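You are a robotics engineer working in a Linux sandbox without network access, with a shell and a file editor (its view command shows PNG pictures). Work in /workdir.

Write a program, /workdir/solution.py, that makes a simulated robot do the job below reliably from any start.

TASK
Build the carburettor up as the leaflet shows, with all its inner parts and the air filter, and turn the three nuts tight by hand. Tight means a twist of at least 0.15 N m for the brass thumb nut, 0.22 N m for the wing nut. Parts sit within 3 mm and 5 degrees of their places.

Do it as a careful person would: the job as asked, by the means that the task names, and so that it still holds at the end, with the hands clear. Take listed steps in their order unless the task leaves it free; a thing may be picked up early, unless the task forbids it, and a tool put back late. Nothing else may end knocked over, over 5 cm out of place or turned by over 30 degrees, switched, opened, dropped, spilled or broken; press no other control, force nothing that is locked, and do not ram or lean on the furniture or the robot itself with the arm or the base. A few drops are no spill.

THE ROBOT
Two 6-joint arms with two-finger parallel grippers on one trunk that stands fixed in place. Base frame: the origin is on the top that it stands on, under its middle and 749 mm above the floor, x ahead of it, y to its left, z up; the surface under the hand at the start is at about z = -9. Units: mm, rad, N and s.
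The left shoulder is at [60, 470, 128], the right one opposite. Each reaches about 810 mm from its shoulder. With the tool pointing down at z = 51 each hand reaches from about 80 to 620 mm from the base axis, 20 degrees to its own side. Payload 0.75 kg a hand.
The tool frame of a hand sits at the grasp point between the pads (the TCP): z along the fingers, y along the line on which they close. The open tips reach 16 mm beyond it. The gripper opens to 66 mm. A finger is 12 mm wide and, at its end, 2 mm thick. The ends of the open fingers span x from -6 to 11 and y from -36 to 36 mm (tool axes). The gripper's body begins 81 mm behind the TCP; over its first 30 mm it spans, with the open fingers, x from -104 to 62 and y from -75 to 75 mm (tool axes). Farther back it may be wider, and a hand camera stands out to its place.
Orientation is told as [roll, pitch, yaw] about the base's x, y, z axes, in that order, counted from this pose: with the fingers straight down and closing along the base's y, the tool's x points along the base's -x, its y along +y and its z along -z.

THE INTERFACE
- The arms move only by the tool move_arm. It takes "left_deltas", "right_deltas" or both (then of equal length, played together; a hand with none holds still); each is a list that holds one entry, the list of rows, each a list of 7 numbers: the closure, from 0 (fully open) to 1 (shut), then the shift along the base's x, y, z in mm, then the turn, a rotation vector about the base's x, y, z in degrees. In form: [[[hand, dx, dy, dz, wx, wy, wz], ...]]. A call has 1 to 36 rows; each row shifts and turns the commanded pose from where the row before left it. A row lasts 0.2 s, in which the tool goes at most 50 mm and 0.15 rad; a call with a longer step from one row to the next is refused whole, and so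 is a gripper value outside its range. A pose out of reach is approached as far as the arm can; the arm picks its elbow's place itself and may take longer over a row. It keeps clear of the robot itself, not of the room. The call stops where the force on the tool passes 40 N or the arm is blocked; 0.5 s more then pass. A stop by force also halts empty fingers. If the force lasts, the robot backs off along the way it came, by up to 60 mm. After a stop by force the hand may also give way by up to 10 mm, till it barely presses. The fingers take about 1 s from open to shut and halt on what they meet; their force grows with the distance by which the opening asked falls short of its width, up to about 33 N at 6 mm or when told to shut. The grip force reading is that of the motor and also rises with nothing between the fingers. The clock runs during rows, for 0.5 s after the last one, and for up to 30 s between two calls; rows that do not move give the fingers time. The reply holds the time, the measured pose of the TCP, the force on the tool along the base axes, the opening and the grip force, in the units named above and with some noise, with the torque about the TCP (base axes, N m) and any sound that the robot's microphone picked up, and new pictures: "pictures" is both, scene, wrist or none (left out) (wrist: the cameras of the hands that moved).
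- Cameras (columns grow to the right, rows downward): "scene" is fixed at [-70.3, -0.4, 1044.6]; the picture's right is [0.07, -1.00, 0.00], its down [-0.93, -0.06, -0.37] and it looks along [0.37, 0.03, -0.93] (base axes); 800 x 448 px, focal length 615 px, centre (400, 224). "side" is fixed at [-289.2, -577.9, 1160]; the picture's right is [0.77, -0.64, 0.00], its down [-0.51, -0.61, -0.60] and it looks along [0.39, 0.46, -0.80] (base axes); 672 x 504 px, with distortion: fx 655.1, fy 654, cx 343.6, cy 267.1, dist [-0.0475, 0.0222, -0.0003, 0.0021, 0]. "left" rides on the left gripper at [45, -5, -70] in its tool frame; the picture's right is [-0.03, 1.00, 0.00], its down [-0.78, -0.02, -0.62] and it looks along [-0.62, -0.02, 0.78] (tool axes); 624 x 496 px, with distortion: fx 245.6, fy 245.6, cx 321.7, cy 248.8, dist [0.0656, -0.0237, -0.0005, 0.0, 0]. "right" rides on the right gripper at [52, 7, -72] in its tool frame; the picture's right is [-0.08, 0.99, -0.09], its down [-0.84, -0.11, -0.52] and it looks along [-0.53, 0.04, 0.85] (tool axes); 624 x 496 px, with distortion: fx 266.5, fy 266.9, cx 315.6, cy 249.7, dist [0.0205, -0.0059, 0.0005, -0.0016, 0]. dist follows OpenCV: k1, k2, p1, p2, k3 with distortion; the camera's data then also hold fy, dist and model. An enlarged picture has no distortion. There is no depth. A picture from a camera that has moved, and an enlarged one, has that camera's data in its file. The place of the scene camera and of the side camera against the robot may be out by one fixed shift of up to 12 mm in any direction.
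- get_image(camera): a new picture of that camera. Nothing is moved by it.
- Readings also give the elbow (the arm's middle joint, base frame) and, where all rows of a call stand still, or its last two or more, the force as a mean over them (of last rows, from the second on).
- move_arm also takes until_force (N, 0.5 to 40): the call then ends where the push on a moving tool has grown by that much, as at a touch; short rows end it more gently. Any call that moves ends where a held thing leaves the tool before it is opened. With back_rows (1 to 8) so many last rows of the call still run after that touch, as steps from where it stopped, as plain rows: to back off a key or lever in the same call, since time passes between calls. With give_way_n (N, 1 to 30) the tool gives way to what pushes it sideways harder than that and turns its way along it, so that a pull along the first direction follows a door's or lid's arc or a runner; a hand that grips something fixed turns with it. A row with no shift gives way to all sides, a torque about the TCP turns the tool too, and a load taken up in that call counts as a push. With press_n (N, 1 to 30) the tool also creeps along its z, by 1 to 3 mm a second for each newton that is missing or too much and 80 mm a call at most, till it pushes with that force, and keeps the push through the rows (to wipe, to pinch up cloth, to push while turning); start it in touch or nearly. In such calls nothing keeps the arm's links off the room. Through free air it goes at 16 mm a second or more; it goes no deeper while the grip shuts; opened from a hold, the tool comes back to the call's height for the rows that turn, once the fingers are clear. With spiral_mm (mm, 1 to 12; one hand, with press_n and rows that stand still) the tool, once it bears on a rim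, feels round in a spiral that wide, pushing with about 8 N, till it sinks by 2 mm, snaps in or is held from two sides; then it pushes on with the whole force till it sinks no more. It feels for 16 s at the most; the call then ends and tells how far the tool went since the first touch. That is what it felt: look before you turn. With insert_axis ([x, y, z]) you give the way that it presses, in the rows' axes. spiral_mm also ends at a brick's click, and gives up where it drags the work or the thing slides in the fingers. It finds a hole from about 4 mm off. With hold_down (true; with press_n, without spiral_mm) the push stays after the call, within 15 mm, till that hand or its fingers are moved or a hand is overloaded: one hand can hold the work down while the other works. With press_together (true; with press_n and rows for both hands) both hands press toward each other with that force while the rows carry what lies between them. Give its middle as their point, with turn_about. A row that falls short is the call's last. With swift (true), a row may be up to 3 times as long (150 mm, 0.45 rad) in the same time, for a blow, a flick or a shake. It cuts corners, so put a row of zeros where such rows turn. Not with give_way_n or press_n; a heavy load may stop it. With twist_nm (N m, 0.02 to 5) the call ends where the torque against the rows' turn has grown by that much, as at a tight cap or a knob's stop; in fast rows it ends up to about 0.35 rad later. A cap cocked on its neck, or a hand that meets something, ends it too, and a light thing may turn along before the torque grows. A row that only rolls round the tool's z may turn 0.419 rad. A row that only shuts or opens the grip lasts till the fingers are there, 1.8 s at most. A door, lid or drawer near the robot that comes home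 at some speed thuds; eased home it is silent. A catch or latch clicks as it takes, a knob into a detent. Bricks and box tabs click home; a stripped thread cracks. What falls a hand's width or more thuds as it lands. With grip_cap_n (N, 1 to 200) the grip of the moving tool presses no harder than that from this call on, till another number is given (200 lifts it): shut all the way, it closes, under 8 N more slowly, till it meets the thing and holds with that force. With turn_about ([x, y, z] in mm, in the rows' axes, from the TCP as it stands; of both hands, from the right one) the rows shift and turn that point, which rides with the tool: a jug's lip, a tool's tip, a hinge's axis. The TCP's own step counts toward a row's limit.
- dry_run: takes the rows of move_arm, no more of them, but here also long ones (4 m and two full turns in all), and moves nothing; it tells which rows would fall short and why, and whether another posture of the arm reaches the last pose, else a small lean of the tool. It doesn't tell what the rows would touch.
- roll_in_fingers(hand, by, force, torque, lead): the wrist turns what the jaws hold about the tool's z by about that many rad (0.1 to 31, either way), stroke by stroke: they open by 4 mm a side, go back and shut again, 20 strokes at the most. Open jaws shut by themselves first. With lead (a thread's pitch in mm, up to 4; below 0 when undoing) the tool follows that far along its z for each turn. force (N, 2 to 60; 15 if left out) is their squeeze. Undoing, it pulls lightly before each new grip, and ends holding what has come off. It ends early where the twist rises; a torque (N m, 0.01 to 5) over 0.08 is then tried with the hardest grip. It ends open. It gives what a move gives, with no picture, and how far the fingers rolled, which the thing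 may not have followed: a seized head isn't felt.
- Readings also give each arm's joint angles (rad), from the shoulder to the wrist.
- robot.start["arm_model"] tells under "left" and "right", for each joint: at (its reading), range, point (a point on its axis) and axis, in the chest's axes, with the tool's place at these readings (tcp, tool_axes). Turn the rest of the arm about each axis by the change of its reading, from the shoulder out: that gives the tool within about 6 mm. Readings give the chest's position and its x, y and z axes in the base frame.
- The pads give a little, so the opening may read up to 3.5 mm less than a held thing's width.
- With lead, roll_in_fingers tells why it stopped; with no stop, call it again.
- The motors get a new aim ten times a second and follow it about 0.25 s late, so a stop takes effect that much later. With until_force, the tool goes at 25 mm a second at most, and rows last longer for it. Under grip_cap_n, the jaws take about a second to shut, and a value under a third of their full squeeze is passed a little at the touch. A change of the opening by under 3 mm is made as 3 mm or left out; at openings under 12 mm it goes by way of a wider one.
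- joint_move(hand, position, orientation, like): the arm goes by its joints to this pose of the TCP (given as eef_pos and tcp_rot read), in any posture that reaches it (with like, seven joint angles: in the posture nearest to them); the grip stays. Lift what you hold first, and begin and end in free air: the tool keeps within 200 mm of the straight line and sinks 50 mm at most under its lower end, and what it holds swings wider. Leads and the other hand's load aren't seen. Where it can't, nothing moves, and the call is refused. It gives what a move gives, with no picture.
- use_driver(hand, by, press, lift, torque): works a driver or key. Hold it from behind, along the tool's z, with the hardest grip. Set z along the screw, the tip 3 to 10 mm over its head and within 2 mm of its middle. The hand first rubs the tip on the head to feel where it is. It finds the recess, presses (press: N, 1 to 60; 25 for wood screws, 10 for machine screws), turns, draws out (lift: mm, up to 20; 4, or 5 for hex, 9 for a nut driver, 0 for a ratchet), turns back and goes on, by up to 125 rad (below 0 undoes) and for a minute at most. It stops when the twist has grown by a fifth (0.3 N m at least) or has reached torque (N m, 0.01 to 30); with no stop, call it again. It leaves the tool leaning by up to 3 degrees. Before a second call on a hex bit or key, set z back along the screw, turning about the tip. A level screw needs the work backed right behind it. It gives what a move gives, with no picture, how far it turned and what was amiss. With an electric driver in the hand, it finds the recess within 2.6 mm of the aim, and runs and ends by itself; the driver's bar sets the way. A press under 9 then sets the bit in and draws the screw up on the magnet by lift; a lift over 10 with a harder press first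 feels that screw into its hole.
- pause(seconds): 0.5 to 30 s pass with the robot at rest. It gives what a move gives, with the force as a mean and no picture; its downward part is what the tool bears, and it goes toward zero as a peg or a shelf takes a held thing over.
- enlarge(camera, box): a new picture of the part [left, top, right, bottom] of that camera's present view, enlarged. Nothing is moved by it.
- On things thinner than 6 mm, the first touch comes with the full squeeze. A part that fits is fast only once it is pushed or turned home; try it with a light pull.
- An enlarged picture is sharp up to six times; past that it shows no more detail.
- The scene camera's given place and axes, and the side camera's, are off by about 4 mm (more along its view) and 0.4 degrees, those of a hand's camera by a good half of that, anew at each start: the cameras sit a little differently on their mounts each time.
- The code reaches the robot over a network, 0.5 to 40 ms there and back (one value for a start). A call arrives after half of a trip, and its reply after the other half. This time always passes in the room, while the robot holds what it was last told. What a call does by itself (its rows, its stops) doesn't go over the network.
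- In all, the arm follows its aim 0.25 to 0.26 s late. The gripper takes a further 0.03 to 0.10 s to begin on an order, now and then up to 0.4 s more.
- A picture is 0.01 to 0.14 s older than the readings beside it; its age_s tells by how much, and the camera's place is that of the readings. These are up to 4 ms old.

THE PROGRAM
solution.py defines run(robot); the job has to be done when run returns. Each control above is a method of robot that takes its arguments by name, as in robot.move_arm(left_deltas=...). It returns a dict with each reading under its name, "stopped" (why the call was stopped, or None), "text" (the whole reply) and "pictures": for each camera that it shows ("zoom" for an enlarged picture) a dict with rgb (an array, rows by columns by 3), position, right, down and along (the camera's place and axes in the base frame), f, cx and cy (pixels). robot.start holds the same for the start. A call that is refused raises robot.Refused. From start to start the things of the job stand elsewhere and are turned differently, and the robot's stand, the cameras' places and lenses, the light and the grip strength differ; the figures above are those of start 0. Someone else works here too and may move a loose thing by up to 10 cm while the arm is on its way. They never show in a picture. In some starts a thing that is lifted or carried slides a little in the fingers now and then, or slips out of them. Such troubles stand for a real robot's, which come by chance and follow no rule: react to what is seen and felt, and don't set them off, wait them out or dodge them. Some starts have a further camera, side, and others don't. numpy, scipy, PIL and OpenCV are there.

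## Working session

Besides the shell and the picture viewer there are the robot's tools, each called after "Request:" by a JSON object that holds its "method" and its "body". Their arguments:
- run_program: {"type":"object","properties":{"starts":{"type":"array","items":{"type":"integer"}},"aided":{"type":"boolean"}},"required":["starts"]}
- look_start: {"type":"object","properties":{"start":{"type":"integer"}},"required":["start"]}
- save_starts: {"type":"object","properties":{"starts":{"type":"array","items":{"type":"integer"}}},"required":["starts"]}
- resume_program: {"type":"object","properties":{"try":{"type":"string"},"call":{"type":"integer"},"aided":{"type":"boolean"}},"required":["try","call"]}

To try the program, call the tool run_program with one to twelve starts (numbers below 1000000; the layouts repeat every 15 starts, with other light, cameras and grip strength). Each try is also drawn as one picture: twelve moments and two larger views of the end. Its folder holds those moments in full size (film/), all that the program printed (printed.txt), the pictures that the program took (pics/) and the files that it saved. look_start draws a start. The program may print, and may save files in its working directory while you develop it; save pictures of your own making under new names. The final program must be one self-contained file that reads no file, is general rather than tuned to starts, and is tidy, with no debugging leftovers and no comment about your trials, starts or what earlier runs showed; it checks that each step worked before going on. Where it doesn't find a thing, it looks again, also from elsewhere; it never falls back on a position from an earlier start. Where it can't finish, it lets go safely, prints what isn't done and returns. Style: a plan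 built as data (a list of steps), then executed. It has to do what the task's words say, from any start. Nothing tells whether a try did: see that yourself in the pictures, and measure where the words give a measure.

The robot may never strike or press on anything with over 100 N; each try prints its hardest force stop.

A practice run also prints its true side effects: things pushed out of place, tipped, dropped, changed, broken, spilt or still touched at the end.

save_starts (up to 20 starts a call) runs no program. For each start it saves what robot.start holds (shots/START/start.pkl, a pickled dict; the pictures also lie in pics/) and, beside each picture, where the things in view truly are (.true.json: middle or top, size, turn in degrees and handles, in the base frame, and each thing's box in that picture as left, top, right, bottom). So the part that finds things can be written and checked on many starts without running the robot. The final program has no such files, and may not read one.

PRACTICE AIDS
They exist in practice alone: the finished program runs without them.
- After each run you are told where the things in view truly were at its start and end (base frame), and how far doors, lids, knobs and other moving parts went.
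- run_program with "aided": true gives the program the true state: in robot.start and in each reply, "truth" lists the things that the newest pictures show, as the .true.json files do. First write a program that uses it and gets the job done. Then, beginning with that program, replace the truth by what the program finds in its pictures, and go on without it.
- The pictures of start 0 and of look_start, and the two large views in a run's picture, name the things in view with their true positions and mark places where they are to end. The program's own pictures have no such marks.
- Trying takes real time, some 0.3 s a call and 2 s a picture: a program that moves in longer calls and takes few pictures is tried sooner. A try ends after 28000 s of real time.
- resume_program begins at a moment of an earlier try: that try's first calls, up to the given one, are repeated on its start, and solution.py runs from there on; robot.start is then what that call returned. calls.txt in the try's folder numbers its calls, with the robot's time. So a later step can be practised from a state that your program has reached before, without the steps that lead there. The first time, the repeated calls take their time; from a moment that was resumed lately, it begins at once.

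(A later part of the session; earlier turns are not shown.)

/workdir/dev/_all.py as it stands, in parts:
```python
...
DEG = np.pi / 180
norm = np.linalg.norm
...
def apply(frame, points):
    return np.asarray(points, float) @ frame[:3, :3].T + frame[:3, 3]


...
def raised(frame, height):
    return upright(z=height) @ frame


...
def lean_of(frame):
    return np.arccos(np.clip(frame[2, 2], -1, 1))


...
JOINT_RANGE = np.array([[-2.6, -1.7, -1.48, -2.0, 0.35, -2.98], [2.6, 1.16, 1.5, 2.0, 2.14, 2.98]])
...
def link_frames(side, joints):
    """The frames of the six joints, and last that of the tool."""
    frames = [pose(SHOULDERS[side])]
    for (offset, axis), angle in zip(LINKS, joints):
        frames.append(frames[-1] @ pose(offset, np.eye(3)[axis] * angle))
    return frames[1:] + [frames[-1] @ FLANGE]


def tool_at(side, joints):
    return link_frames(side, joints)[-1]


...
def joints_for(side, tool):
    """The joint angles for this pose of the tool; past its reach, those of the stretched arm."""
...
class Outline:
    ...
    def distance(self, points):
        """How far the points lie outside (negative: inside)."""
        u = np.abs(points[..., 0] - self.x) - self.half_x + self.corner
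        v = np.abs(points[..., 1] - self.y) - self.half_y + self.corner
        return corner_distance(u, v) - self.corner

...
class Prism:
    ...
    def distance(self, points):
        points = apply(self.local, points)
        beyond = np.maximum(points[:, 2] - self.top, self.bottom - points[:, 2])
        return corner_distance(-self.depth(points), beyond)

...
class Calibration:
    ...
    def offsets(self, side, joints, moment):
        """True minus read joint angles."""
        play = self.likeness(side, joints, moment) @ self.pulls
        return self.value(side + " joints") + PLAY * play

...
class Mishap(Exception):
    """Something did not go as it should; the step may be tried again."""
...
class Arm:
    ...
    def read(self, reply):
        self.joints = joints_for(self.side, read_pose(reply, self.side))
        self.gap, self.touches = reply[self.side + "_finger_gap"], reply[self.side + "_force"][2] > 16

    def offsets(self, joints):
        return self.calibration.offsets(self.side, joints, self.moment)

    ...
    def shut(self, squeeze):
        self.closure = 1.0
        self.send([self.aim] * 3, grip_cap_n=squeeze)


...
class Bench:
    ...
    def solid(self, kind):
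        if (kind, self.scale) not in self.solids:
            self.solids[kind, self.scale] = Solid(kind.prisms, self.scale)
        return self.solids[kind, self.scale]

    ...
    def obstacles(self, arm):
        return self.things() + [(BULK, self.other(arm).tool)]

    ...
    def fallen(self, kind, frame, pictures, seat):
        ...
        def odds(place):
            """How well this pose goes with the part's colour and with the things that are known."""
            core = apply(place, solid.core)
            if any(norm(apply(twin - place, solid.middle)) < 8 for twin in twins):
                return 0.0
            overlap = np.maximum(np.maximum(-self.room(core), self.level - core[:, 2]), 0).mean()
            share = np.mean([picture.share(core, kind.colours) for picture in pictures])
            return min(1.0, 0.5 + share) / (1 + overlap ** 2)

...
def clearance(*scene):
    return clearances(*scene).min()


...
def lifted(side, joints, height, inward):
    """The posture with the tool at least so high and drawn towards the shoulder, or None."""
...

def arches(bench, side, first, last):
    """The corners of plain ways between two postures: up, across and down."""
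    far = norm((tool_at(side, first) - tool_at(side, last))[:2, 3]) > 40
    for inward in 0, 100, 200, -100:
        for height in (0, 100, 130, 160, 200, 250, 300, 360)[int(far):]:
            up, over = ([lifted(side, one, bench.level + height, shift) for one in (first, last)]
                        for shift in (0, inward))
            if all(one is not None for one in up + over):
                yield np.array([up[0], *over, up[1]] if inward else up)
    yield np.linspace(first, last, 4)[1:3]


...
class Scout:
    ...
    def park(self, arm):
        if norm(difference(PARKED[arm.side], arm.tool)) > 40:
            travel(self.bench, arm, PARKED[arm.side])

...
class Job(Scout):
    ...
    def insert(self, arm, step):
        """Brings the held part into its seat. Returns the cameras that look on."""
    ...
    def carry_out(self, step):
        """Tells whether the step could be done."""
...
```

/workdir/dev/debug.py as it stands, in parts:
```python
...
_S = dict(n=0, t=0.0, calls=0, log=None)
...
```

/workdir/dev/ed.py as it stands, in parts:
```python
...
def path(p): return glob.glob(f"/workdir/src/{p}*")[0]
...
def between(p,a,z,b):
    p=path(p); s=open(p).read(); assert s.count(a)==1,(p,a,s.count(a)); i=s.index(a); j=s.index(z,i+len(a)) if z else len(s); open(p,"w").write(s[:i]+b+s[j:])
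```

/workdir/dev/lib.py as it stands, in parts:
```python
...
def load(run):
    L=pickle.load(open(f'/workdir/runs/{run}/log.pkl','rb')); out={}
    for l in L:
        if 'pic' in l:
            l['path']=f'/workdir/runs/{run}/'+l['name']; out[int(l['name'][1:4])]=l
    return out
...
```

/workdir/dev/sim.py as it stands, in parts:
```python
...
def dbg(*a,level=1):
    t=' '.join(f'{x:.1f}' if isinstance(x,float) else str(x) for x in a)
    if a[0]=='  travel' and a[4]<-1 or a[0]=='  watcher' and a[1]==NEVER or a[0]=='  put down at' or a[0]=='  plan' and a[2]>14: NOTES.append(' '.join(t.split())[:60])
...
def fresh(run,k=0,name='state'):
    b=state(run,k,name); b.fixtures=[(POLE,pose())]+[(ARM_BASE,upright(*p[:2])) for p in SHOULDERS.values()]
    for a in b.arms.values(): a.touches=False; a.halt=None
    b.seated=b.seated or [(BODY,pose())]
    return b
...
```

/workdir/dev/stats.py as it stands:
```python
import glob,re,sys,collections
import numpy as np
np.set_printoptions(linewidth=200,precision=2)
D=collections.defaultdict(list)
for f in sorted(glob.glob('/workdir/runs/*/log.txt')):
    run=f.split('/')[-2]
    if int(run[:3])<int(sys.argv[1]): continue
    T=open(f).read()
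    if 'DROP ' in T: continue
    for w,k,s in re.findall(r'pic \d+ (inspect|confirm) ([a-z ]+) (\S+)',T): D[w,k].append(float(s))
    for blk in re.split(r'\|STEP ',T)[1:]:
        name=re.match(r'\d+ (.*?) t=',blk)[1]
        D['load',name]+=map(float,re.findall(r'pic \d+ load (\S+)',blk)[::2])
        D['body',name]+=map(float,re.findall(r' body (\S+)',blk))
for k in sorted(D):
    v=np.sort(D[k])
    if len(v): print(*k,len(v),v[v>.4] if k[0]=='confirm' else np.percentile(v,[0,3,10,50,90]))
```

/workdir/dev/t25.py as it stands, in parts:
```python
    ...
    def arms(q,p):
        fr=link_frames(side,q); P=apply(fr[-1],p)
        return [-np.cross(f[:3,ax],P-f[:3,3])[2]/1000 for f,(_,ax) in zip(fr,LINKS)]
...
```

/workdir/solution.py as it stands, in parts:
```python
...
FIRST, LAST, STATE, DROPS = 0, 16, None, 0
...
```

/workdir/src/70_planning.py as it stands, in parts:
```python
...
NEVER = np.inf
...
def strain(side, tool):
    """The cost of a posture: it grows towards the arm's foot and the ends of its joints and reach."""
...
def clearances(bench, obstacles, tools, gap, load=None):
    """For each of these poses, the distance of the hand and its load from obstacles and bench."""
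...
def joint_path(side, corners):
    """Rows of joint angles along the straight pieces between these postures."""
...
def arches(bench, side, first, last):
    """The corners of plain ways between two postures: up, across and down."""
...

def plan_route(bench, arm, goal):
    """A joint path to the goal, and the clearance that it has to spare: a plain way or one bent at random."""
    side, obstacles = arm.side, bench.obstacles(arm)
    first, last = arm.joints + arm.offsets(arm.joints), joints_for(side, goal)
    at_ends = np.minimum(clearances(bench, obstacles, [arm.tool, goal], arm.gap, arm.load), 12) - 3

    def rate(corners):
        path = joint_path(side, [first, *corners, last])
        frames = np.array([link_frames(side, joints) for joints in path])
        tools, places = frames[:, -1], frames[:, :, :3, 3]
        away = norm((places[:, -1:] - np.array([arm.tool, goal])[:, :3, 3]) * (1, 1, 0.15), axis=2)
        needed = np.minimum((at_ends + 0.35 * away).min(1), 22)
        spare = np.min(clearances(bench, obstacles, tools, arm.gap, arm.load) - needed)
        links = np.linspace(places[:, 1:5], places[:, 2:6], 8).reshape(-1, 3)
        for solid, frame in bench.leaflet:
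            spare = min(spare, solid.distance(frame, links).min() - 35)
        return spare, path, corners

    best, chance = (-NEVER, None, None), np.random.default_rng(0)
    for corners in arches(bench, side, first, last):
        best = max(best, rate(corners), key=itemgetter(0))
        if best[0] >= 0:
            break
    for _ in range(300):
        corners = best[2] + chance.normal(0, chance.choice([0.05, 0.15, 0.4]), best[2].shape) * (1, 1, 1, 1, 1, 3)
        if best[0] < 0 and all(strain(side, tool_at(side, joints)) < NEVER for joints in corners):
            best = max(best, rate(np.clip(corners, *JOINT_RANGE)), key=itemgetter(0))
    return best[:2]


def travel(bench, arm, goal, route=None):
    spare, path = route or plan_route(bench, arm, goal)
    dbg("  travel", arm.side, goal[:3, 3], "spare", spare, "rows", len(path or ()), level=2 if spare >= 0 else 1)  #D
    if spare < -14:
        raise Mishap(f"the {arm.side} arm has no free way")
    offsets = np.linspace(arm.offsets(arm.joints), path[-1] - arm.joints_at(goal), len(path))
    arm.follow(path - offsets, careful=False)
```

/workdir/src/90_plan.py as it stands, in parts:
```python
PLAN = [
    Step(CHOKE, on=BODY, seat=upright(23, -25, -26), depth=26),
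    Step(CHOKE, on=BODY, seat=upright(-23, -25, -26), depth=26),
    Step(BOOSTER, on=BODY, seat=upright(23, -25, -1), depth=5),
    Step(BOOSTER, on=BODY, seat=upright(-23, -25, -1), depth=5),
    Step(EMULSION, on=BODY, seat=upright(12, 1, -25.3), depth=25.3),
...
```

```bash
cd /workdir && ./lg 036_start151 2 11 11 | cut -c1-220 | sed -n 1,32p; ./lg 036_start151 2 0 10 | grep -E "STEP|line up" | awk '/STEP/{print; n=0} /line up/{if(n++==0)print}' | cut -c1-120; ls runs/036_start151 | head -30; grep -n "def dbg_reply" -A14 dev/debug.py
```

```text
561|STEP 11 top cover t=715 cpu=118
561|  plan top cover 1.98 right [ 2. -0.42 1.2 -0.69 0.54 1.33] tilt 27.65
561|  travel right [ 30.98 -251.71 130.15] spare 20.24 rows 10
562|   follow r 10 miss [ 0.82 2.56 -0.13] q [ 4.49 -8.46 1.62 9.78 8.58 -5.49] way [ 1. -1. 1. -1. 1. 1.] aim [-0.02 -0.01 -0. 0.09 -0.09 -0.03]
563|  pic 257 inspect top cover 0.75 [-2.2 5.79 -1.32 0.91 0.02 -0.39]
564|   follow r 4 miss [-0.21 0.38 1.55] q [-3.97 2.03 3.18 4.34 -5.25 -2.17] way [ 1. 1. 1. -1. -1. 1.] aim [-0.02 -0.02 0.04 0.04 -0.12 -0.05]
565|   follow r 7 miss [-0.98 -0.94 0.73] q [-8.2 6.83 -2.58 3.56 -2.43 -4.6 ] way [-1. 1. 1. -1. -1. 1.] aim [-0.01 -0.01 0.05 -0.02 -0.08 -0.04]
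565|  settled 1 [ 0.98 0.94 -0.73]
566|  pic 258 inspect top cover 0.74 [-0.67 0.11 0.06 -0.08 0.07 0.21]
568|   follow r 5 miss [ 0.73 -0.82 -1.25] q [ -3.93 -2.42 -4.87 17.52 0.04 -27.69] way [-1. 1. 1. -1. -1. 1.] aim [ 0. -0. 0.06 -0.09 -0.05 -0.04]
569|   follow r 7 miss [ 1. -0.55 -1.19] q [ 5.3 -2.08 -2.89 -0.09 4.46 5.03] way [-1. 1. 1. -1. -1. 1.] aim [ 0.01 -0.02 0.57 -0.48 0.02 -0.04]
570|   follow r 7 miss [-0.5 -0.55 -0.49] q [ 0.6 -0.8 0.5 -11.71 0.9 17.01] way [-1. 1. 1. -1. -1. 1.] aim [ 0. -0.02 0.53 -0.44 -0.01 -0.04]
571|   follow r 7 miss [-0.1 0.15 -0.39] q [ -2.62 -2.45 -1.36 12.57 1.52 -14.18] way [-1. 1. 1. -1. -1. 1.] aim [ 0.01 -0.01 0.34 -0.3 -0.02 -0.04]
571|  settled 3 [ 0.1 -0.15 0.39]
571|  at grip right [ 0.14 -0.06 -0.41]
572|  shut 36.70 of 36.19
573|   follow r 5 miss [ 0.38 -0.05 0.52] q [ 5.92 1.25 3.82 -16.73 -3.87 13.52] way [-0. -1. -1. 1. 1. -1.] aim [ 0. -0.02 0.48 -0.39 -0.01 -0.04]
573|  travel left [300. 660. 290.] spare 17.05 rows 22
574|   follow l 22 miss [-1.46 -0.87 -0.72] q [-2.19 0.94 -3.32 2.14 -5.38 -3.1 ] way [ 1. -1. -1. -1. 1. -1.] aim [ 0.06 0.11 0. -0.61 0.42 0.07]
574|  travel right [176.83 116.87 160.07] spare 10.12 rows 22
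575|    TEXT stopped in row 18 (right hand): the held thing left the tool; the commanded pose is now the measured one ['heard: thud', 'stopped in row 18 (right hand): the held thing left the tool; the commanded pose is n
575|MISHAP the right arm did not get there (stopped in row 18 (right hand): the held thing left the tool; the commanded pose is now the measured one)
576|  lost at [167.42 87.94 225.52] 0.00
579|   follow r 11 miss [ 0.65 1.89 -6.16] q [ 1.35 48.13 -117.6 -2.12 63.88 -2.67] way [ 0. 1. -1. -1. 1. -1.] aim [0. 0. 0. 0. 0. 0.]
580|  travel right [ 300. -640. 290.] spare 20.02 rows 29
581|   follow r 29 miss [-0.91 -0.38 -4.1 ] q [ 0.82 -4.4 -8.93 2.85 0.14 -3.85] way [-1. -1. 1. 1. 1. -1.] aim [0. 0. 0. 0. 0. 0.]
581|  travel left [112.4 89.71 280.06] spare 20.02 rows 24
582|   follow l 24 miss [-0.62 1.96 -9.47] q [-16.02 8.72 -44.9 32.68 27.74 -16.16] way [-1. 1. -1. 1. 1. -1.] aim [ 0.07 0.12 0.01 -0.59 0.44 0.07]
587|  pic 259 left body 0.66 [ 0.06 -0.81 2.23 -0.05 0.24 0.71]
587|  surprise left 27.13
587|  placed left 0.66 0.66 [-0.53 -0.03 1.05 0.18 0.04 0.25]
587|  travel left [187.15 107.78 280.06] spare 24.79 rows 24
54|STEP 0 choke tube t=79 cpu=50
109|  line up [ -1.08 1.05 -12.85 -0.02 -0.41 0. ] support 0.63
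131|STEP 1 choke tube t=169 cpu=55
146|  line up [ -1.77 0.81 -13.64 0.37 -0.14 0. ] support 0.69
176|STEP 2 booster venturi t=232 cpu=60
190|  line up [ 0.57 0.13 -13.56 0.02 -0.25 4.82] support 0.71
204|STEP 3 booster venturi t=270 cpu=63
220|  line up [ -1.58 1.9 -13. -0.33 -0.16 7.65] support 0.71
233|STEP 4 emulsion tube t=312 cpu=67
281|  line up [ 0.02 1.39 -13.16 0.03 0.46 0. ] support 0.80
297|STEP 5 emulsion tube t=358 cpu=72
335|  line up [ -0.39 0.48 -12.73 0.87 -0.2 0. ] support 0.82
348|STEP 6 pump spring t=394 cpu=77
366|  line up [ -0.53 0.52 -14.16 0.14 -0.5 0. ] support 0.80
380|STEP 7 pump plunger t=450 cpu=85
395|  line up [ -0.91 1.25 -12.12 -0.68 -0.05 0. ] support 0.73
431|STEP 8 fuel strainer t=513 cpu=93
458|  line up [ -0.67 -0. -15.07 -0.57 1.6 0. ] support 0.69
486|STEP 9 float t=583 cpu=101
503|  line up [ -0.8 -0.63 -13.27 -0.65 0.85 0.16] support 0.83
527|STEP 10 gasket t=653 cpu=108
544|  line up [ 0.16 -1.6 -13.45 0.14 0.06 1.03] support 0.83
calls.txt
d001.jpg
d002.jpg
d003.jpg
d004.jpg
d005.jpg
d006.jpg
d007.jpg
d008.jpg
d009.jpg
d010.jpg
d011.jpg
d012.jpg
d013.jpg
d014.jpg
d015.jpg
d016.jpg
d017.jpg
d018.jpg
d019.jpg
d020.jpg
d021.jpg
d022.jpg
d023.jpg
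d024.jpg
d025.jpg
d026.jpg
d027.jpg
d028.jpg
d029.jpg
13:def dbg_reply(arm, r):
14-    _S["t"] = r["time_s"]
15-    known = ("time_s", "left_", "right_", "chest", "left joints", "right joints")
16-    extra = [l for l in r["text"].splitlines() if l.strip() and not l.startswith(known)]
17-    dbg("    reply", arm.side[0], "F", r[arm.side + "_force"], "T", r[arm.side + "_ft_torque"], "gap", arm.gap, r[arm.side + "_grasp_force"], level=3)
18-    if r["stopped"] or extra: dbg("    TEXT", r["stopped"], extra, level=1 if r["stopped"] or len(extra) > 1 else 3)
19-def dbg_data(*a):
20-    import pickle
21-    with open("data.pkl", "ab") as f: pickle.dump((_S["calls"],) + a, f)
22-def dbg_pic(p, items, txt="", level=1):
23-    m = p.rgb[:, :, ::-1].copy()
24-    m[::2, ::2][p.masked[::2, ::2] > 0] = (90, 0, 90)
25-    for i, (s, f) in enumerate(items):
26-        P, _, w = s.edges(f, p)
27-        for u, ww in zip(p.project(P), w):
```

```bash
cd /workdir && cat > /tmp/w.py <<'E'
import sys; sys.path.insert(0,'/workdir/dev')
from sim import *
import sim
old=lib.plan_route
def pr(b,arm,goal):
    r=old(b,arm,goal)
    if arm.load:
        T=[arm.tool]+[tool_at(arm.side,q) for q in r[1]]
        P=np.array([(t@arm.load.frame)[:3,3] for t in T])
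        if V:
            for t,q in zip(T[1:],r[1]): print((t@arm.load.frame)[:3,3].round(), round(lean_of(t@arm.load.frame)/DEG), q, round(clearance(b,b.obstacles(arm),[t],arm.gap,arm.load)))
        OUT.append(f"{arm.load.kind.name[:5]} z{P[:,2].max()-b.level:.0f}/{P[:,2].mean()-b.level:.0f} n{len(P)} l{max(lean_of(t@arm.load.frame) for t in T)/DEG:.0f}")
    return r
lib.plan_route=pr
V=1; OUT=[]
b=fresh('036_start151',11)
job=Job.__new__(Job); job.bench=b; job.robot=None; job.last_seen=None; job.has_fallen=False
job.park(b.arms['left']); job.carry_out(PLAN[11])
V=0
for r in ('036_start151','036_start150','036_start157'):
    OUT=[]; b=fresh(r,0); job.bench=b
    for s in PLAN: job.carry_out(s)
    print(r,' | '.join(OUT))
E
timeout 500 python /tmp/w.py
```

```text
[  55. -245.   51.] 1 [ 2.   -0.55  1.07 -0.52  0.77  1.12] 34
[  55. -239.   81.] 2 [ 2.   -0.59  0.98 -0.49  0.88  1.05] 43
[  55. -237.  112.] 2 [ 2.   -0.62  0.89 -0.45  0.99  0.99] 42
[  54. -239.  142.] 1 [ 2.   -0.66  0.81 -0.41  1.1   0.93] 43
[  54. -246.  172.] 1 [ 2.   -0.69  0.72 -0.38  1.21  0.87] 42
[  54. -256.  202.] 0 [ 2.   -0.73  0.63 -0.34  1.32  0.8 ] 42
[  49. -230.  219.] 1 [ 1.95 -0.63  0.52 -0.32  1.32  0.75] 44
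[  47. -202.  233.] 1 [ 1.91 -0.53  0.41 -0.29  1.32  0.69] 51
[  47. -172.  244.] 2 [ 1.86 -0.43  0.3  -0.27  1.32  0.63] 81
[  49. -141.  253.] 2 [ 1.81 -0.33  0.18 -0.24  1.32  0.57] 63
[  54. -109.  258.] 2 [ 1.76 -0.23  0.07 -0.22  1.32  0.52] 53
[ 63. -77. 261.] 2 [ 1.72 -0.12 -0.04 -0.2   1.32  0.46] 40
[ 74. -45. 261.] 2 [ 1.67 -0.02 -0.15 -0.17  1.32  0.4 ] 34
[ 88. -13. 258.] 2 [ 1.62  0.08 -0.26 -0.15  1.33  0.34] 41
[105.  17. 252.] 2 [ 1.57  0.18 -0.37 -0.12  1.33  0.29] 45
[126.  45. 243.] 1 [ 1.53  0.28 -0.49 -0.1   1.33  0.23] 50
[148.  71. 232.] 1 [ 1.48  0.38 -0.6  -0.08  1.33  0.17] 66
[173.  94. 218.] 1 [ 1.43  0.48 -0.71 -0.05  1.33  0.11] 82
[200. 114. 202.] 0 [ 1.38  0.58 -0.82 -0.03  1.33  0.06] 42
[201. 118. 175.] 0 [ 1.38  0.56 -0.71 -0.03  1.23  0.06] 50
[201. 118. 147.] 0 [ 1.38  0.55 -0.59 -0.03  1.12  0.06] 51
[200. 114. 119.] 0 [ 1.38  0.54 -0.48 -0.03  1.02  0.06] 35
036_start151 choke z103/81 n11 l3 | choke z102/83 n10 l2 | boost z146/128 n24 l0 | boost z112/101 n21 l0 | emuls z102/84 n13 l3 | emuls z112/93 n12 l3 | pump  z107/88 n12 l3 | pump  z107/88 n12 l3 | pump  z115/95 n12 l3 | fuel  z102/73 n13 l4 | float z102/78 n10 l1 | float z132/107 n12 l1 | gaske z131/109 n11 l0 | top c z213/164 n19 l2 | top c z267/196 n23 l2 | thumb z153/126 n17 l0 | thumb z78/67 n13 l0 | thumb z126/97 n11 l0 | filte z165/141 n22 l1 | filte z163/137 n19 l1 | filte z174/124 n12 l1 | wing  z174/119 n18 l0 | wing  z174/119 n18 l0
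036_start150 choke z125/104 n11 l3 | choke z125/104 n11 l2 | boost z146/124 n19 l0 | boost z114/99 n14 l1 | emuls z113/99 n19 l2 | emuls z107/85 n11 l2 | pump  z122/100 n13 l2 | pump  z122/100 n13 l2 | pump  z117/96 n12 l2 | fuel  z107/88 n24 l1 | float z107/80 n9 l1 | float z132/105 n11 l1 | gaske z137/112 n11 l0 | top c z159/125 n16 l1 | top c z159/125 n16 l1 | thumb z132/101 n15 l0 | thumb z75/67 n16 l0 | thumb z179/142 n15 l0 | filte z130/102 n14 l0 | filte z212/170 n20 l0 | filte z407/249 n30 l31 | filte z184/134 n14 l1 | wing  z316/222 n22 l3 | wing  z184/132 n13 l0
036_start157 choke z130/108 n12 l1 | choke z102/85 n8 l0 | boost z137/119 n18 l2 | boost z138/123 n22 l1 | emuls z109/95 n15 l2 | emuls z102/82 n11 l2 | pump  z104/87 n12 l2 | pump  z104/87 n12 l2 | pump  z114/94 n12 l2 | fuel  z105/89 n19 l1 | float z102/79 n9 l1 | gaske z128/107 n11 l0 | top c z180/140 n19 l1 | top c z146/117 n17 l1 | thumb z76/68 n17 l0 | thumb z126/91 n10 l0 | thumb z77/68 n15 l1 | thumb z176/143 n16 l0 | filte z124/99 n12 l0 | filte z163/136 n15 l0 | filte z355/243 n23 l11 | filte z175/130 n14 l0 | wing  z316/230 n38 l18 | wing  z175/124 n27 l1
```

```bash
cd /workdir && sed -n 1,12p dev/debug.py; sed -n 34,100p dev/debug.py; ./lg 036_start155 1 10 10 | cut -c1-150 | tail -12; python dev/stats.py 36 | cut -c1-220
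```

```text
import time as _time
np.set_printoptions(precision=2, suppress=True, linewidth=220)
_S = dict(n=0, t=0.0, calls=0, log=None)
def dbg(*a, level=1):
    text = " ".join(f"{x:.2f}" if isinstance(x, (float, np.floating)) else str(x) for x in a)
    text = text.replace("np.float64", "").replace("array", "")
    lead = len(text) - len(text.lstrip())
    text = text[:lead] + " ".join(text.split())
    if _S["log"] is None: _S["log"] = open("log.txt", "w")
    _S["log"].write(f"{level}|{_S['calls']}|{text}\n"); _S["log"].flush()
    import pickle
    with open("pics.pkl", "ab") as f: pickle.dump((_S["n"], _S["calls"], txt, p.frame, p.focal, p.centre, cv2.imencode(".png", p.masked)[1], [(s.scale if hasattr(s, "scale") else 0, fr) for s, fr in items]), f)
import pickle as _pk, io as _io, base64 as _b64, zlib as _zl
def _names(): return {id(v): k for k, v in globals().items() if isinstance(v, (Kind, type)) and getattr(v, "__module__", None) == Kind.__module__}
def dbg_save(job, name):
    names = _names()
    class P(_pk.Pickler):
        def persistent_id(s, o):
            if o is job.robot: return "robot"
            if o is job.bench.lenses: return "lenses"
            if o is job.bench.solids: return "empty"
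            if isinstance(o, Step): return "step%d" % [x is o for x in PLAN].index(True)
            return names.get(id(o))
        def reducer_override(s, o):
            if id(type(o)) in names:
                import copyreg
                return copyreg._reconstructor, (type(o), object, None), {k: v for k, v in o.__dict__.items() if k not in ("rims", "core", "skin")}
            return NotImplemented
    with open(name, "wb") as f: P(f).dump(job.__dict__)
def dbg_resume(job):
    if not STATE:
        return False
    class U(_pk.Unpickler):
        def persistent_load(s, k): return {"robot": job.robot, "lenses": job.bench.lenses, "empty": {}}[k] if k in ("robot", "lenses", "empty") else PLAN[int(k[4:])] if k.startswith("step") else globals()[k]
    state = U(_io.BytesIO(_zl.decompress(_b64.b64decode(STATE)))).load()
    state["bench"].__dict__ = {**job.bench.__dict__, **state["bench"].__dict__}
    for side, a in state["bench"].arms.items(): a.__dict__ = {**job.bench.arms[side].__dict__, **a.__dict__}; a.read(job.robot.start)
    job.__dict__.update(state)
    if not len(job.bench.bare_spots):
        job.bench.bare_spots = at_height(lattice((180, 15), (300, 15)) + (280, 0), job.bench.level); job.bench.bare_spots = job.bench.free_spots(25)
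    return True
def dbg_step(job, step):
    k = [s is step for s in PLAN].index(True)
    if k == LAST + 1 or FIRST <= k <= LAST:
        dbg(f"STEP {k} {step.kind.name} t={_S['t']:.0f} cpu={_time.process_time():.0f}")
        dbg_save(job, f"state{k}.pkl")
    return not FIRST <= k <= LAST
def dbg_trace(job, step, frame, pictures):
    k = _S["traces"] = _S.get("traces", 0) + 1
    dbg_save(job, f"trace{k}.pkl")
    rows = [(cv2.imencode(".png", p.rgb)[1], p.frame, p.focal, p.centre, cv2.imencode(".png", p.masked)[1]) for p in pictures]
    _pk.dump(([s is step for s in PLAN].index(True), frame, rows), open(f"tracepics{k}.pkl", "wb"))
    dbg("  TRACE", k, f"cpu={_time.process_time():.0f}")
def dbg_drop(job, arm, step, where):
    if not DROPS: return
    k = [s is step for s in PLAN].index(True)
    rng = np.random.default_rng([k, int(abs(job.robot.start["left_eef_pos"][0]) * 10)])
    if k in _S.setdefault("dropped", []) or rng.random() > DROPS or ("lift", "seat")[rng.random() < 0.5] != where: return
    _S["dropped"].append(k)
    small = job.bench.solid(step.kind).radius < 22
    lean = rng.uniform(-1, 1) * (0.7 if small and where == "lift" else 0.12)
    tip = pose(FINGERTIP)
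    goal = pose(np.r_[rng.normal(0, 2, 2), rng.uniform(-5, 15) if where == "seat" else 5]) @ arm.tool @ tip @ pose(turn=(0, lean, 0)) @ inverse(tip)
    if strain(arm.side, goal) < NEVER: arm.slide(goal)
    dbg("DROP", where, lean / DEG)
    arm.open_to(arm.gap + 9); job.robot.pause(seconds=0.5); arm.shut(step.kind.squeeze)
    raise Mishap("dropped for a test")
if DROPS:
    _tighten, _check = Job.tighten, Job.check_seat
    Job.tighten = lambda self, arm, cameras, step: self.regrip(arm, cameras, step)
    Job.check_seat = lambda self, arm, cameras, step, guided: self.bench.seated.append((step.kind, raised(step.seat, 6))) if step.kind.twist else _check(self, arm, cameras, step, guided)
class _Counted:
    def __init__(s, robot): s.robot, s.start, s.Refused = robot, robot.start, robot.Refused
    def __getattr__(s, name):
        def call(**k):
            _S["calls"] += 1
            return getattr(s.robot, name)(**k)
549|  pic 283 inspect gasket 0.86 [-0.04 0.06 0.34 0.47 0.13 0.05]
552|  pic 284 inspect gasket 0.87 [-0.06 -0.37 0.16 -0.21 0.19 0.01]
560|  shut 29.00 of 28.92
566|  line up [ 0.71 0.08 -8.9 2.78 -1. -0.56] support 0.79
573|  line up [ 0.12 0.76 0.76 -0.03 -0.12 -0.1 ] support 0.78
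580|  line up [ 0.72 -0.11 0.92 0.01 -0.03 -0.06] support 0.74
587|  line up [ 0.29 0.56 0.3 -0.22 0.23 0.06] support 0.75
593|  line up [ 0.13 0.16 -0.74 -0.31 0.17 0.21] support 0.77
594|  down to 16.06 left [ 0.49 0.27 0.23 0.1 -0.02 0.11]
595|  down to 1.50 left [ 0.34 0.23 -0.22 0.08 -0.05 0.1 ]
597|  height 1.48 enough 4.50 0.73
603|  pic 311 seat 0.78 [ 0.17 -0.11 0.06 0.09 -0.1 0.26]
body booster venturi 166 [0.63 0.67 0.69 0.75 0.82]
body choke tube 162 [0.63 0.66 0.68 0.8  0.88]
body emulsion tube 184 [0.59 0.62 0.64 0.69 0.73]
body filter element 74 [0.55 0.57 0.58 0.64 0.72]
body filter lid 72 [0.51 0.62 0.67 0.71 0.78]
body float 90 [0.62 0.62 0.63 0.67 0.72]
body fuel strainer 88 [0.61 0.63 0.65 0.7  0.75]
body gasket 115 [0.54 0.55 0.6  0.67 0.72]
body pump plunger 114 [0.59 0.61 0.66 0.72 0.79]
body pump spring 84 [0.59 0.62 0.65 0.73 0.81]
body thumb nut 460 [0.16 0.2  0.35 0.64 0.74]
body top cover 98 [0.51 0.51 0.54 0.65 0.71]
body wing nut 244 [0.56 0.59 0.6  0.66 0.8 ]
confirm choke tube 1 [0.72]
confirm filter lid 1 [0.79]
confirm top cover 2 []
confirm wing nut 2 [0.72 0.74]
inspect booster venturi 32 [0.66 0.73 0.75 0.78 0.81]
inspect choke tube 33 [0.07 0.56 0.61 0.7  0.76]
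inspect emulsion tube 32 [0.65 0.76 0.78 0.84 0.89]
inspect filter element 14 [0.69 0.69 0.7  0.74 0.82]
inspect filter lid 16 [0.05 0.4  0.82 0.85 0.89]
inspect float 16 [0.83 0.83 0.85 0.89 0.92]
inspect fuel strainer 16 [0.67 0.67 0.69 0.74 0.88]
inspect gasket 18 [0.81 0.84 0.87 0.89 0.91]
inspect pump plunger 16 [0.84 0.84 0.84 0.88 0.93]
inspect pump spring 16 [0.68 0.75 0.83 0.93 0.97]
inspect thumb nut 60 [0.53 0.56 0.57 0.61 0.69]
inspect top cover 16 [0.68 0.69 0.72 0.77 0.79]
inspect wing nut 14 [0.71 0.72 0.74 0.8  0.84]
load booster venturi 67 [0.57 0.61 0.65 0.68 0.73]
load choke tube 65 [0.59 0.61 0.66 0.71 0.73]
load emulsion tube 76 [0.65 0.68 0.72 0.77 0.86]
load filter element 30 [0.57 0.57 0.58 0.66 0.72]
load filter lid 29 [0.51 0.58 0.64 0.72 0.75]
load float 37 [0.7  0.72 0.73 0.78 0.83]
load fuel strainer 36 [0.53 0.59 0.6  0.68 0.86]
load gasket 47 [0.73 0.74 0.78 0.81 0.84]
load pump plunger 46 [0.52 0.69 0.71 0.75 0.8 ]
load pump spring 34 [0.61 0.63 0.7  0.75 0.82]
load thumb nut 92 [0.5  0.54 0.57 0.65 0.7 ]
load top cover 39 [0.6  0.61 0.63 0.68 0.74]
load wing nut 34 [0.53 0.54 0.56 0.62 0.67]
```

```bash
cd /workdir && ./lg 036_start155 1 10 10 | cut -c1-150 | head -20; python dev/stats.py 36 | grep -E "^seat|^trace" | cut -c1-220; for r in 150 152 153 154 155 157 159; do echo -n "$r: "; awk '/\|STEP/{if(t)printf "%s(%d) ",t,n; t="";n=0} /twist [0-9-]/{t=$3} /  stroke/{n++} END{print t"("n")"}' runs/036_start$r/log.txt; done
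```

```text
475|STEP 10 gasket t=691 cpu=110
475|  plan gasket 10.79 right [ 1.05 0.12 0.59 0.09 0.71 -0.43] tilt 9.30
478|  pic 247 inspect gasket 0.91 [-1.05 -0.06 0.05 0.52 -0.12 -0.47]
481|  pic 248 inspect gasket 0.89 [ 0.29 -0.1 -0.19 0.02 0.13 -0.01]
488|  shut 19.40 of 19.64
494|  line up [ -1.99 -0.9 -13.08 -0.29 0.28 -0.99] support 0.85
501|  line up [-0.36 0.57 0.68 -0.08 0. 0.07] support 0.83
508|  line up [ 0.8 0.43 -0.06 0.07 0.1 -0.01] support 0.82
515|  line up [ 0.84 -0.15 0.07 -0.04 -0.04 0.07] support 0.82
518|  line up [ 0.42 0.14 0.21 -0.01 0.06 0.16] support 0.83
519|  down to 16.50 left [-0.17 -0.63 -1.34 -0.01 -0.01 0.03]
521|  height 17.57 enough 19.50 0.84
527|  pic 275 seat 0.80 [ 0.48 -0.17 2.89 1.96 -1.08 -0.22]
527|MISHAP the gasket is not seen in its seat
546|  TRACE 1 cpu=124
546|  fallen gasket 11440 [0.9 0.9 0.9 0.9 0.9 0.9 0.29 0.39 0.9 0.9 0.9 0.26 0.44 0.13 0.9 0.9 0.9 0.14]
546|  pic 282 trace 0.90 [278.24 42.84 70.32] lean 2
546|  plan gasket 18.60 right [ 1.1 0.58 -0.36 -0. 1.31 1.25] tilt 2.27
549|  pic 283 inspect gasket 0.86 [-0.04 0.06 0.34 0.47 0.13 0.05]
552|  pic 284 inspect gasket 0.87 [-0.06 -0.37 0.16 -0.21 0.19 0.01]
150: 0.252(9) 0.262(9) 0.360(14)
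152: 0.261(8) 0.280(8) 0.352(12)
153: 0.250(9) 0.241(9) 0.310(14)
154: 0.260(9) 0.253(9) 0.382(14)
155: 0.369(7) 0.250(7) 0.369(11)
157: 0.250(8) 0.298(8) 0.323(12)
159: 0.350(7) 0.313(7) 0.389(11)
```

```bash
cd /workdir && cat > /tmp/e.py <<'E'
import sys; sys.path.insert(0,'/workdir/dev'); from ed import *
between('70','def plan_route(','def travel(','''def lowered(side, path, allowed):
    """Ways along this path, the lowest first, that keep only as high as allowed(tools) demands."""
    tools, heights = [tool_at(side, joints) for joints in path], []
    for tool in tools:
        ladder = np.array([raised(tool, -drop) for drop in np.arange(8, max(tool[2, 3] - 50, 9), 8)])
        free = allowed(ladder) & [strain(side, one) < NEVER for one in ladder]
        heights.append(tool[2, 3] - 8 * np.cumprod(free).sum())
    places = np.array(tools)[:, :3, 3]
    drops = places[:, 2] - np.max(heights - 1.5 * cdist(places[:, :2], places[:, :2]), axis=1)
    for margin in 0, 10, 20, 40:
        yield [joints_for(side, raised(tool, min(margin - drop, 0))) if drop > margin else joints
               for joints, tool, drop in zip(path, tools, drops)]


def plan_route(bench, arm, goal):
    """The clearance to spare and a joint path to the goal: a plain way or one bent at random. Loads go low."""
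    side, obstacles, ends = arm.side, bench.obstacles(arm), np.array([arm.tool, goal])
    first, last = arm.joints + arm.offsets(arm.joints), joints_for(side, goal)
    at_ends = np.minimum(clearances(bench, obstacles, ends, arm.gap, arm.load), 12) - 3

    def spares(tools):
        away = norm((tools[:, None] - ends)[..., :3, 3] * (1, 1, 0.15), axis=2)
        needed = np.minimum((at_ends + 0.35 * away).min(1), 22)
        return clearances(bench, obstacles, tools, arm.gap, arm.load) - needed

    def high_enough(tools):
        beyond = (tools[:, None] - ends)[..., :3, 3]
        foot = apply(tools[0] @ arm.load.frame, bench.solid(arm.load.kind).skin)[:, 2].min() - tools[0, 2, 3]
        return ((beyond[..., 2] + norm(beyond[..., :2], axis=2) > 0).all(1)
                & (tools[:, 2, 3] + foot > bench.level + 42) & (spares(tools) > 3))

    def rate(corners):
        path = joint_path(side, [first, *corners, last])
        frames = np.array([link_frames(side, joints) for joints in path])
        links = np.linspace(frames[:, 1:5, :3, 3], frames[:, 2:6, :3, 3], 8).reshape(-1, 3)
        gaps = [solid.distance(frame, links).min() - 35 for solid, frame in bench.leaflet]
        return min([*spares(frames[:, -1]), *gaps]), path, corners

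    best, chance = (-NEVER, None, None), np.random.default_rng(0)
    for corners in arches(bench, side, first, last):
        best = max(best, rate(corners), key=itemgetter(0))
        if best[0] >= 0:
            break
    for _ in range(300):
        corners = best[2] + chance.normal(0, chance.choice([0.05, 0.15, 0.4]), best[2].shape) * (1, 1, 1, 1, 1, 3)
        if best[0] < 0 and all(strain(side, tool_at(side, joints)) < NEVER for joints in corners):
            best = max(best, rate(np.clip(corners, *JOINT_RANGE)), key=itemgetter(0))
    if arm.load and best[0] >= 0:
        best = next((way for way in map(rate, lowered(side, best[1][:-1], high_enough)) if way[0] >= 0), best)
    return best[:2]


''')
sub('60',"""            if any(norm(apply(twin - place, solid.middle)) < 8 for twin in twins):
                return 0.0""","""            if (norm((apply(place, solid.middle) - middle)[:2]) > 140
                    or any(norm(apply(twin - place, solid.middle)) < 8 for twin in twins)):
                return 0.0""")
E
python /tmp/e.py; grep -n "^def travel" -B3 src/70_planning.py | head; timeout 500 python /tmp/w.py
```

```text
309-    return best[:2]
310-
311-
312:def travel(bench, arm, goal, route=None):
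[  55. -245.   43.] 1 [ 2.   -0.53  1.09 -0.55  0.73  1.14] 32
[  55. -239.   41.] 2 [ 2.   -0.5   1.08 -0.58  0.72  1.19] 35
[  55. -237.   40.] 2 [ 2.   -0.48  1.07 -0.59  0.71  1.2 ] 36
[  54. -239.   40.] 1 [ 2.   -0.5   1.08 -0.58  0.72  1.19] 35
[  54. -246.   42.] 1 [ 2.   -0.53  1.09 -0.54  0.73  1.15] 32
[  54. -256.   42.] 0 [ 2.   -0.58  1.11 -0.5   0.75  1.09] 23
[  49. -230.   43.] 1 [ 1.95 -0.47  1.03 -0.49  0.7   1.05] 42
[  47. -202.   41.] 1 [ 1.91 -0.36  0.96 -0.48  0.65  1.01] 42
[  47. -187.   55.] 1 [ 1.88 -0.33  0.88 -0.44  0.69  0.94] 43
[  47. -172.   68.] 2 [ 1.86 -0.31  0.81 -0.4   0.73  0.87] 43
[  48. -156.   91.] 2 [ 1.84 -0.3   0.71 -0.35  0.8   0.79] 42
[  49. -141.  115.] 2 [ 1.81 -0.28  0.61 -0.31  0.87  0.72] 33
[  52. -124.  139.] 2 [ 1.79 -0.25  0.5  -0.28  0.94  0.66] 25
[  54. -109.  163.] 2 [ 1.76 -0.22  0.39 -0.25  1.01  0.6 ] 25
[ 58. -92. 188.] 2 [ 1.74 -0.18  0.26 -0.23  1.09  0.54] 29
[ 63. -77. 213.] 2 [ 1.72 -0.14  0.14 -0.21  1.17  0.49] 26
[ 68. -60. 225.] 2 [ 1.69 -0.09  0.04 -0.19  1.2   0.45] 24
[ 74. -45. 237.] 2 [ 1.67 -0.04 -0.06 -0.18  1.24  0.42] 26
[ 81. -29. 224.] 2 [ 1.64  0.01 -0.07 -0.17  1.2   0.39] 25
[ 88. -13. 210.] 2 [ 1.62  0.06 -0.08 -0.16  1.16  0.37] 26
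[ 96.   2. 199.] 2 [ 1.6   0.11 -0.11 -0.15  1.13  0.34] 25
[105.  17. 188.] 2 [ 1.57  0.16 -0.13 -0.13  1.11  0.32] 26
[115.  31. 176.] 2 [ 1.55  0.2  -0.16 -0.12  1.08  0.29] 25
[126.  45. 163.] 1 [ 1.53  0.25 -0.19 -0.11  1.05  0.26] 25
[137.  59. 138.] 1 [ 1.5   0.31 -0.18 -0.1   0.99  0.23] 25
[148.  71. 112.] 1 [ 1.48  0.37 -0.18 -0.09  0.92  0.21] 27
[160.  83. 109.] 1 [ 1.45  0.41 -0.24 -0.08  0.93  0.17] 29
[173.  94. 106.] 1 [ 1.43  0.46 -0.3  -0.06  0.94  0.14] 25
[187. 105. 114.] 0 [ 1.41  0.5  -0.39 -0.05  0.99  0.1 ] 30
[200. 114. 122.] 0 [ 1.38  0.54 -0.49 -0.03  1.03  0.06] 38
[201. 118. 123.] 0 [ 1.38  0.55 -0.51 -0.03  1.04  0.06] 39
[201. 118. 123.] 0 [ 1.38  0.55 -0.51 -0.03  1.04  0.06] 39
[200. 114. 119.] 0 [ 1.38  0.54 -0.48 -0.03  1.02  0.06] 35
036_start151 choke z102/71 n12 l3 | choke z102/71 n10 l2 | boost z119/69 n25 l0 | boost z110/63 n21 l0 | emuls z102/64 n17 l3 | emuls z107/75 n15 l3 | pump  z107/82 n13 l3 | pump  z107/82 n13 l3 | pump  z113/77 n14 l3 | fuel  z102/67 n14 l4 | float z102/64 n11 l1 | float z115/67 n14 l1 | gaske z126/92 n15 l0 | top c z171/117 n29 l2 | top c z242/126 n34 l2 | thumb z152/90 n25 l0 | thumb z78/49 n13 l0 | thumb z126/74 n12 l0 | filte z165/98 n28 l1 | filte z162/88 n23 l1 | filte z174/113 n14 l1 | wing  z174/86 n24 l0 | wing  z174/86 n24 l0
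036_start150 choke z125/88 n15 l3 | choke z117/76 n15 l2 | boost z137/85 n27 l0 | boost z114/72 n18 l1 | emuls z112/71 n19 l2 | emuls z107/78 n12 l2 | pump  z114/77 n15 l2 | pump  z114/77 n15 l2 | pump  z117/83 n14 l2 | fuel  z107/56 n24 l1 | float z107/72 n12 l1 | float z124/75 n14 l1 | gaske z132/95 n13 l0 | top c z132/81 n18 l1 | top c z132/82 n18 l1 | thumb z132/68 n18 l0 | thumb z51/44 n19 l0 | thumb z171/100 n21 l0 | filte z130/79 n20 l0 | filte z189/104 n24 l0 | filte z407/249 n30 l31 | filte z184/113 n17 l1 | wing  z316/222 n22 l3 | wing  z184/96 n18 l0
036_start157 choke z114/80 n16 l1 | choke z102/80 n9 l0 | boost z121/73 n20 l2 | boost z113/69 n22 l1 | emuls z109/76 n16 l2 | emuls z102/65 n12 l2 | pump  z104/75 n13 l2 | pump  z104/75 n13 l2 | pump  z114/79 n14 l2 | fuel  z102/56 n20 l1 | float z102/70 n10 l1 | gaske z126/89 n13 l0 | top c z162/86 n22 l1 | top c z126/76 n19 l1 | thumb z76/59 n20 l0 | thumb z126/82 n14 l0 | thumb z69/50 n18 l1 | thumb z176/104 n21 l0 | filte z124/87 n18 l0 | filte z162/100 n21 l0 | filte z355/243 n23 l11 | filte z175/100 n17 l0 | wing  z316/230 n38 l18 | wing  z175/76 n29 l1
```

```bash
cd /workdir && cat > /tmp/e.py <<'E'
import sys; sys.path.insert(0,'/workdir/dev'); from ed import *
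between('70','def arches(','def lowered(','''def arches(bench, arm, first, last):
    """The corners of plain ways between two postures: up, across and down. A load goes round rather than over."""
    far = norm((tool_at(arm.side, first) - tool_at(arm.side, last))[:2, 3]) > 40
    shapes = product((0, 100, 130, 160, 200, 250, 300, 360)[int(far):], (0, 100, 200, -100))
    for height, inward in sorted(shapes, key=lambda one: one[0] + abs(one[1]) * (0.35 if arm.load else 4)):
        up, over = ([lifted(arm.side, one, bench.level + height, shift) for one in (first, last)]
                    for shift in (0, inward))
        if all(one is not None for one in up + over):
            yield np.array([up[0], *over, up[1]] if inward else up)
    yield np.linspace(first, last, 4)[1:3]


''')
sub('70',"for corners in arches(bench, side, first, last):","for corners in arches(bench, arm, first, last):")
sub('70',"""    drops = places[:, 2] - np.max(heights - 1.5 * cdist(places[:, :2], places[:, :2]), axis=1)
    for margin in 0, 10, 20, 40:
        yield [joints_for(side, raised(tool, min(margin - drop, 0))) if drop > margin else joints
               for joints, tool, drop in zip(path, tools, drops)]
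""","""    apart = cdist(places[:, :2], places[:, :2])
    drops = places[:, 2] - np.max(heights - 1.5 * apart, axis=1)
    for margin in 0, 10, 20, 40:
        yield [joints_for(side, raised(tools[k], margin - drops[k])) if drops[k] > margin else path[k]
               for k in np.flatnonzero(apart[[0, -1]].min(0) > 16)]
""")
sub('70',"lowered(side, best[1][:-1], high_enough)","lowered(side, [first, *best[1]], high_enough)")
sub('70','''"""Ways along this path, the lowest first, that keep only as high as allowed(tools) demands."""''','''"""The corners of ways under this path, the lowest first, that keep to where allowed(tools) is true."""''')
E
python /tmp/e.py; sed -i 's/^V=1/V=0/; s/for r in (.*/for r in sys.argv[1:]:/' /tmp/w.py; (timeout 500 python /tmp/w.py 036_start151 036_start152 &  timeout 500 python /tmp/w.py 034_start156 036_start159; wait)
```

```text
036_start151 choke z102/69 n10 l3 | choke z102/83 n10 l2 | boost z119/72 n20 l0 | boost z110/63 n17 l0 | emuls z102/62 n15 l3 | emuls z107/73 n13 l3 | pump  z107/81 n11 l3 | pump  z107/81 n11 l3 | pump  z113/84 n10 l3 | fuel  z102/68 n11 l4 | float z102/60 n9 l1 | float z105/68 n16 l1 | gaske z126/100 n11 l0 | top c z181/133 n26 l2 | top c z242/134 n28 l2 | thumb z126/54 n22 l0 | thumb z78/50 n10 l0 | thumb z126/75 n9 l0 | filte z165/95 n21 l1 | filte z162/92 n17 l1 | filte z174/114 n12 l1 | wing  z174/84 n22 l0 | wing  z174/84 n22 l0
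036_start152 choke z104/70 n17 l4 | choke z104/75 n7 l3 | boost z108/69 n21 l0 | boost z116/64 n19 l1 | emuls z104/71 n13 l2 | emuls z104/67 n12 l2 | pump  z107/81 n12 l2 | pump  z107/81 n12 l2 | pump  z116/88 n10 l2 | fuel  z104/68 n19 l1 | float z107/71 n16 l1 | gaske z129/102 n11 l0 | top c z214/128 n36 l6 | top c z132/78 n20 l0 | thumb z129/56 n22 l1 | thumb z47/43 n14 l0 | thumb z129/83 n9 l0 | filte z172/104 n17 l1 | filte z179/101 n20 l2 | wing  z371/296 n42 l5 | wing  z179/77 n25 l0
034_start156 choke z102/72 n10 l4 | choke z102/77 n7 l1 | boost z116/87 n20 l0 | boost z106/69 n13 l0 | emuls z103/70 n18 l3 | emuls z103/67 n11 l3 | pump  z106/75 n13 l3 | pump  z113/82 n11 l3 | fuel  z102/56 n11 l1 | float z105/74 n8 l1 | float z105/66 n16 l1 | gaske z126/98 n9 l0 | top c z131/85 n16 l1 | top c z131/85 n16 l1 | thumb z126/63 n13 l0 | thumb z71/55 n17 l1 | thumb z126/82 n20 l0 | filte z124/81 n18 l0 | filte z163/98 n18 l0 | filte z175/94 n18 l0 | wing  z93/49 n28 l9 | wing  z175/98 n12 l0
036_start159 choke z105/88 n13 l3 | choke z108/73 n18 l2 | boost z118/78 n19 l1 | boost z118/78 n19 l1 | boost z115/70 n20 l1 | emuls z112/73 n16 l1 | emuls z112/73 n16 l1 | emuls z105/75 n11 l1 | pump  z107/79 n11 l1 | pump  z115/86 n11 l1 | pump  z115/86 n11 l1 | fuel  z107/62 n18 l1 | float z109/72 n17 l1 | float z109/72 n17 l1 | gaske z130/101 n10 l0 | top c z133/88 n19 l2 | top c z133/85 n17 l2 | thumb z130/65 n14 l0 | thumb z119/66 n36 l17 | thumb z131/86 n38 l9 | thumb z130/91 n12 l0 | filte z128/89 n15 l0 | filte z185/114 n16 l0 | filte z181/94 n21 l1 | wing  z427/287 n33 l22 | wing  z181/76 n25 l1
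```

```bash
cd /workdir && python - <<'E'
s=open('dev/debug.py').read()
s=s.replace('''("lift", "seat")[rng.random() < 0.5] != where: return
    _S["dropped"].append(k)
''','''("lift", "seat")[rng.random() < 0.0] != where: return
    _S["dropped"].append(k)
    if where == "lift": _S["carry"] = rng.random(); return
''')
s=s.replace('''if DROPS:
    _tighten''','''if DROPS:
    _follow = Arm.follow
    def _follow_drop(self, path, careful=True, free=True):
        if careful or not self.load or "carry" not in _S: return _follow(self, path, careful, free)
        k = min(int(_S.pop("carry") * len(path)) + 3, 34)
        _S["open"] = 1 - (self.gap + 12) / 66
        _follow(self, path[:k], careful, free)
        dbg("DROP", "carry", k, len(path), (self.tool @ self.load.frame)[:3, 3])
        self.shut(self.load.kind.squeeze)
        raise Mishap("dropped for a test")
    Arm.follow = _follow_drop
    _tighten''')
s=s.replace('''            _S["calls"] += 1
''','''            _S["calls"] += 1
            if "open" in _S and name == "move_arm":
                c = _S.pop("open")
                for row in (k.get("left_deltas") or k["right_deltas"])[0][-3:]: row[0] = c
''')
open('dev/debug.py','w').write(s)
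E
timeout 400 python dev/sim.py 14 r3 2>&1 | cut -c1-400 & timeout 400 python dev/sim.py 6 r4 2>&1 | cut -c1-400; wait; DROPS=0.6 ./build.py
```

```text
14 [156. 163.] -128 51s 1687 lllllrrrrr | 8: tilt 36 h 0.0 | 11: tilt 44 h 0.0 | 12: plan thumb nut inf; put down at [240.04 41.06 24.19] lean 0.0 hand 20.0 | 13: plan thumb nut inf; put down at [265. -0. 23.84] lean 0.0 hand 0.0
r3 [247. -40.] -82 43s 1329 lllllrrrrr | 16: plan wing nut inf; put down at [398.51 -49.75 13.7 ] lean 0.0 hand 36.0
6 [283.  56.] -94 66s 1291 lllllrrrrr | 13: plan thumb nut inf; put down at [145. -45. 17.93] lean 0.0 hand 0.0 | 16: plan wing nut inf; put down at [ 89.67 180.74 12.43] lean 0.0 hand 36.0
r4 [183.  72.] -104 32s 1275 lllllrrrrr | 13: plan thumb nut inf; put down at [310. 0. 18.23] lean 0.0 hand 0.0
2590 lines
```

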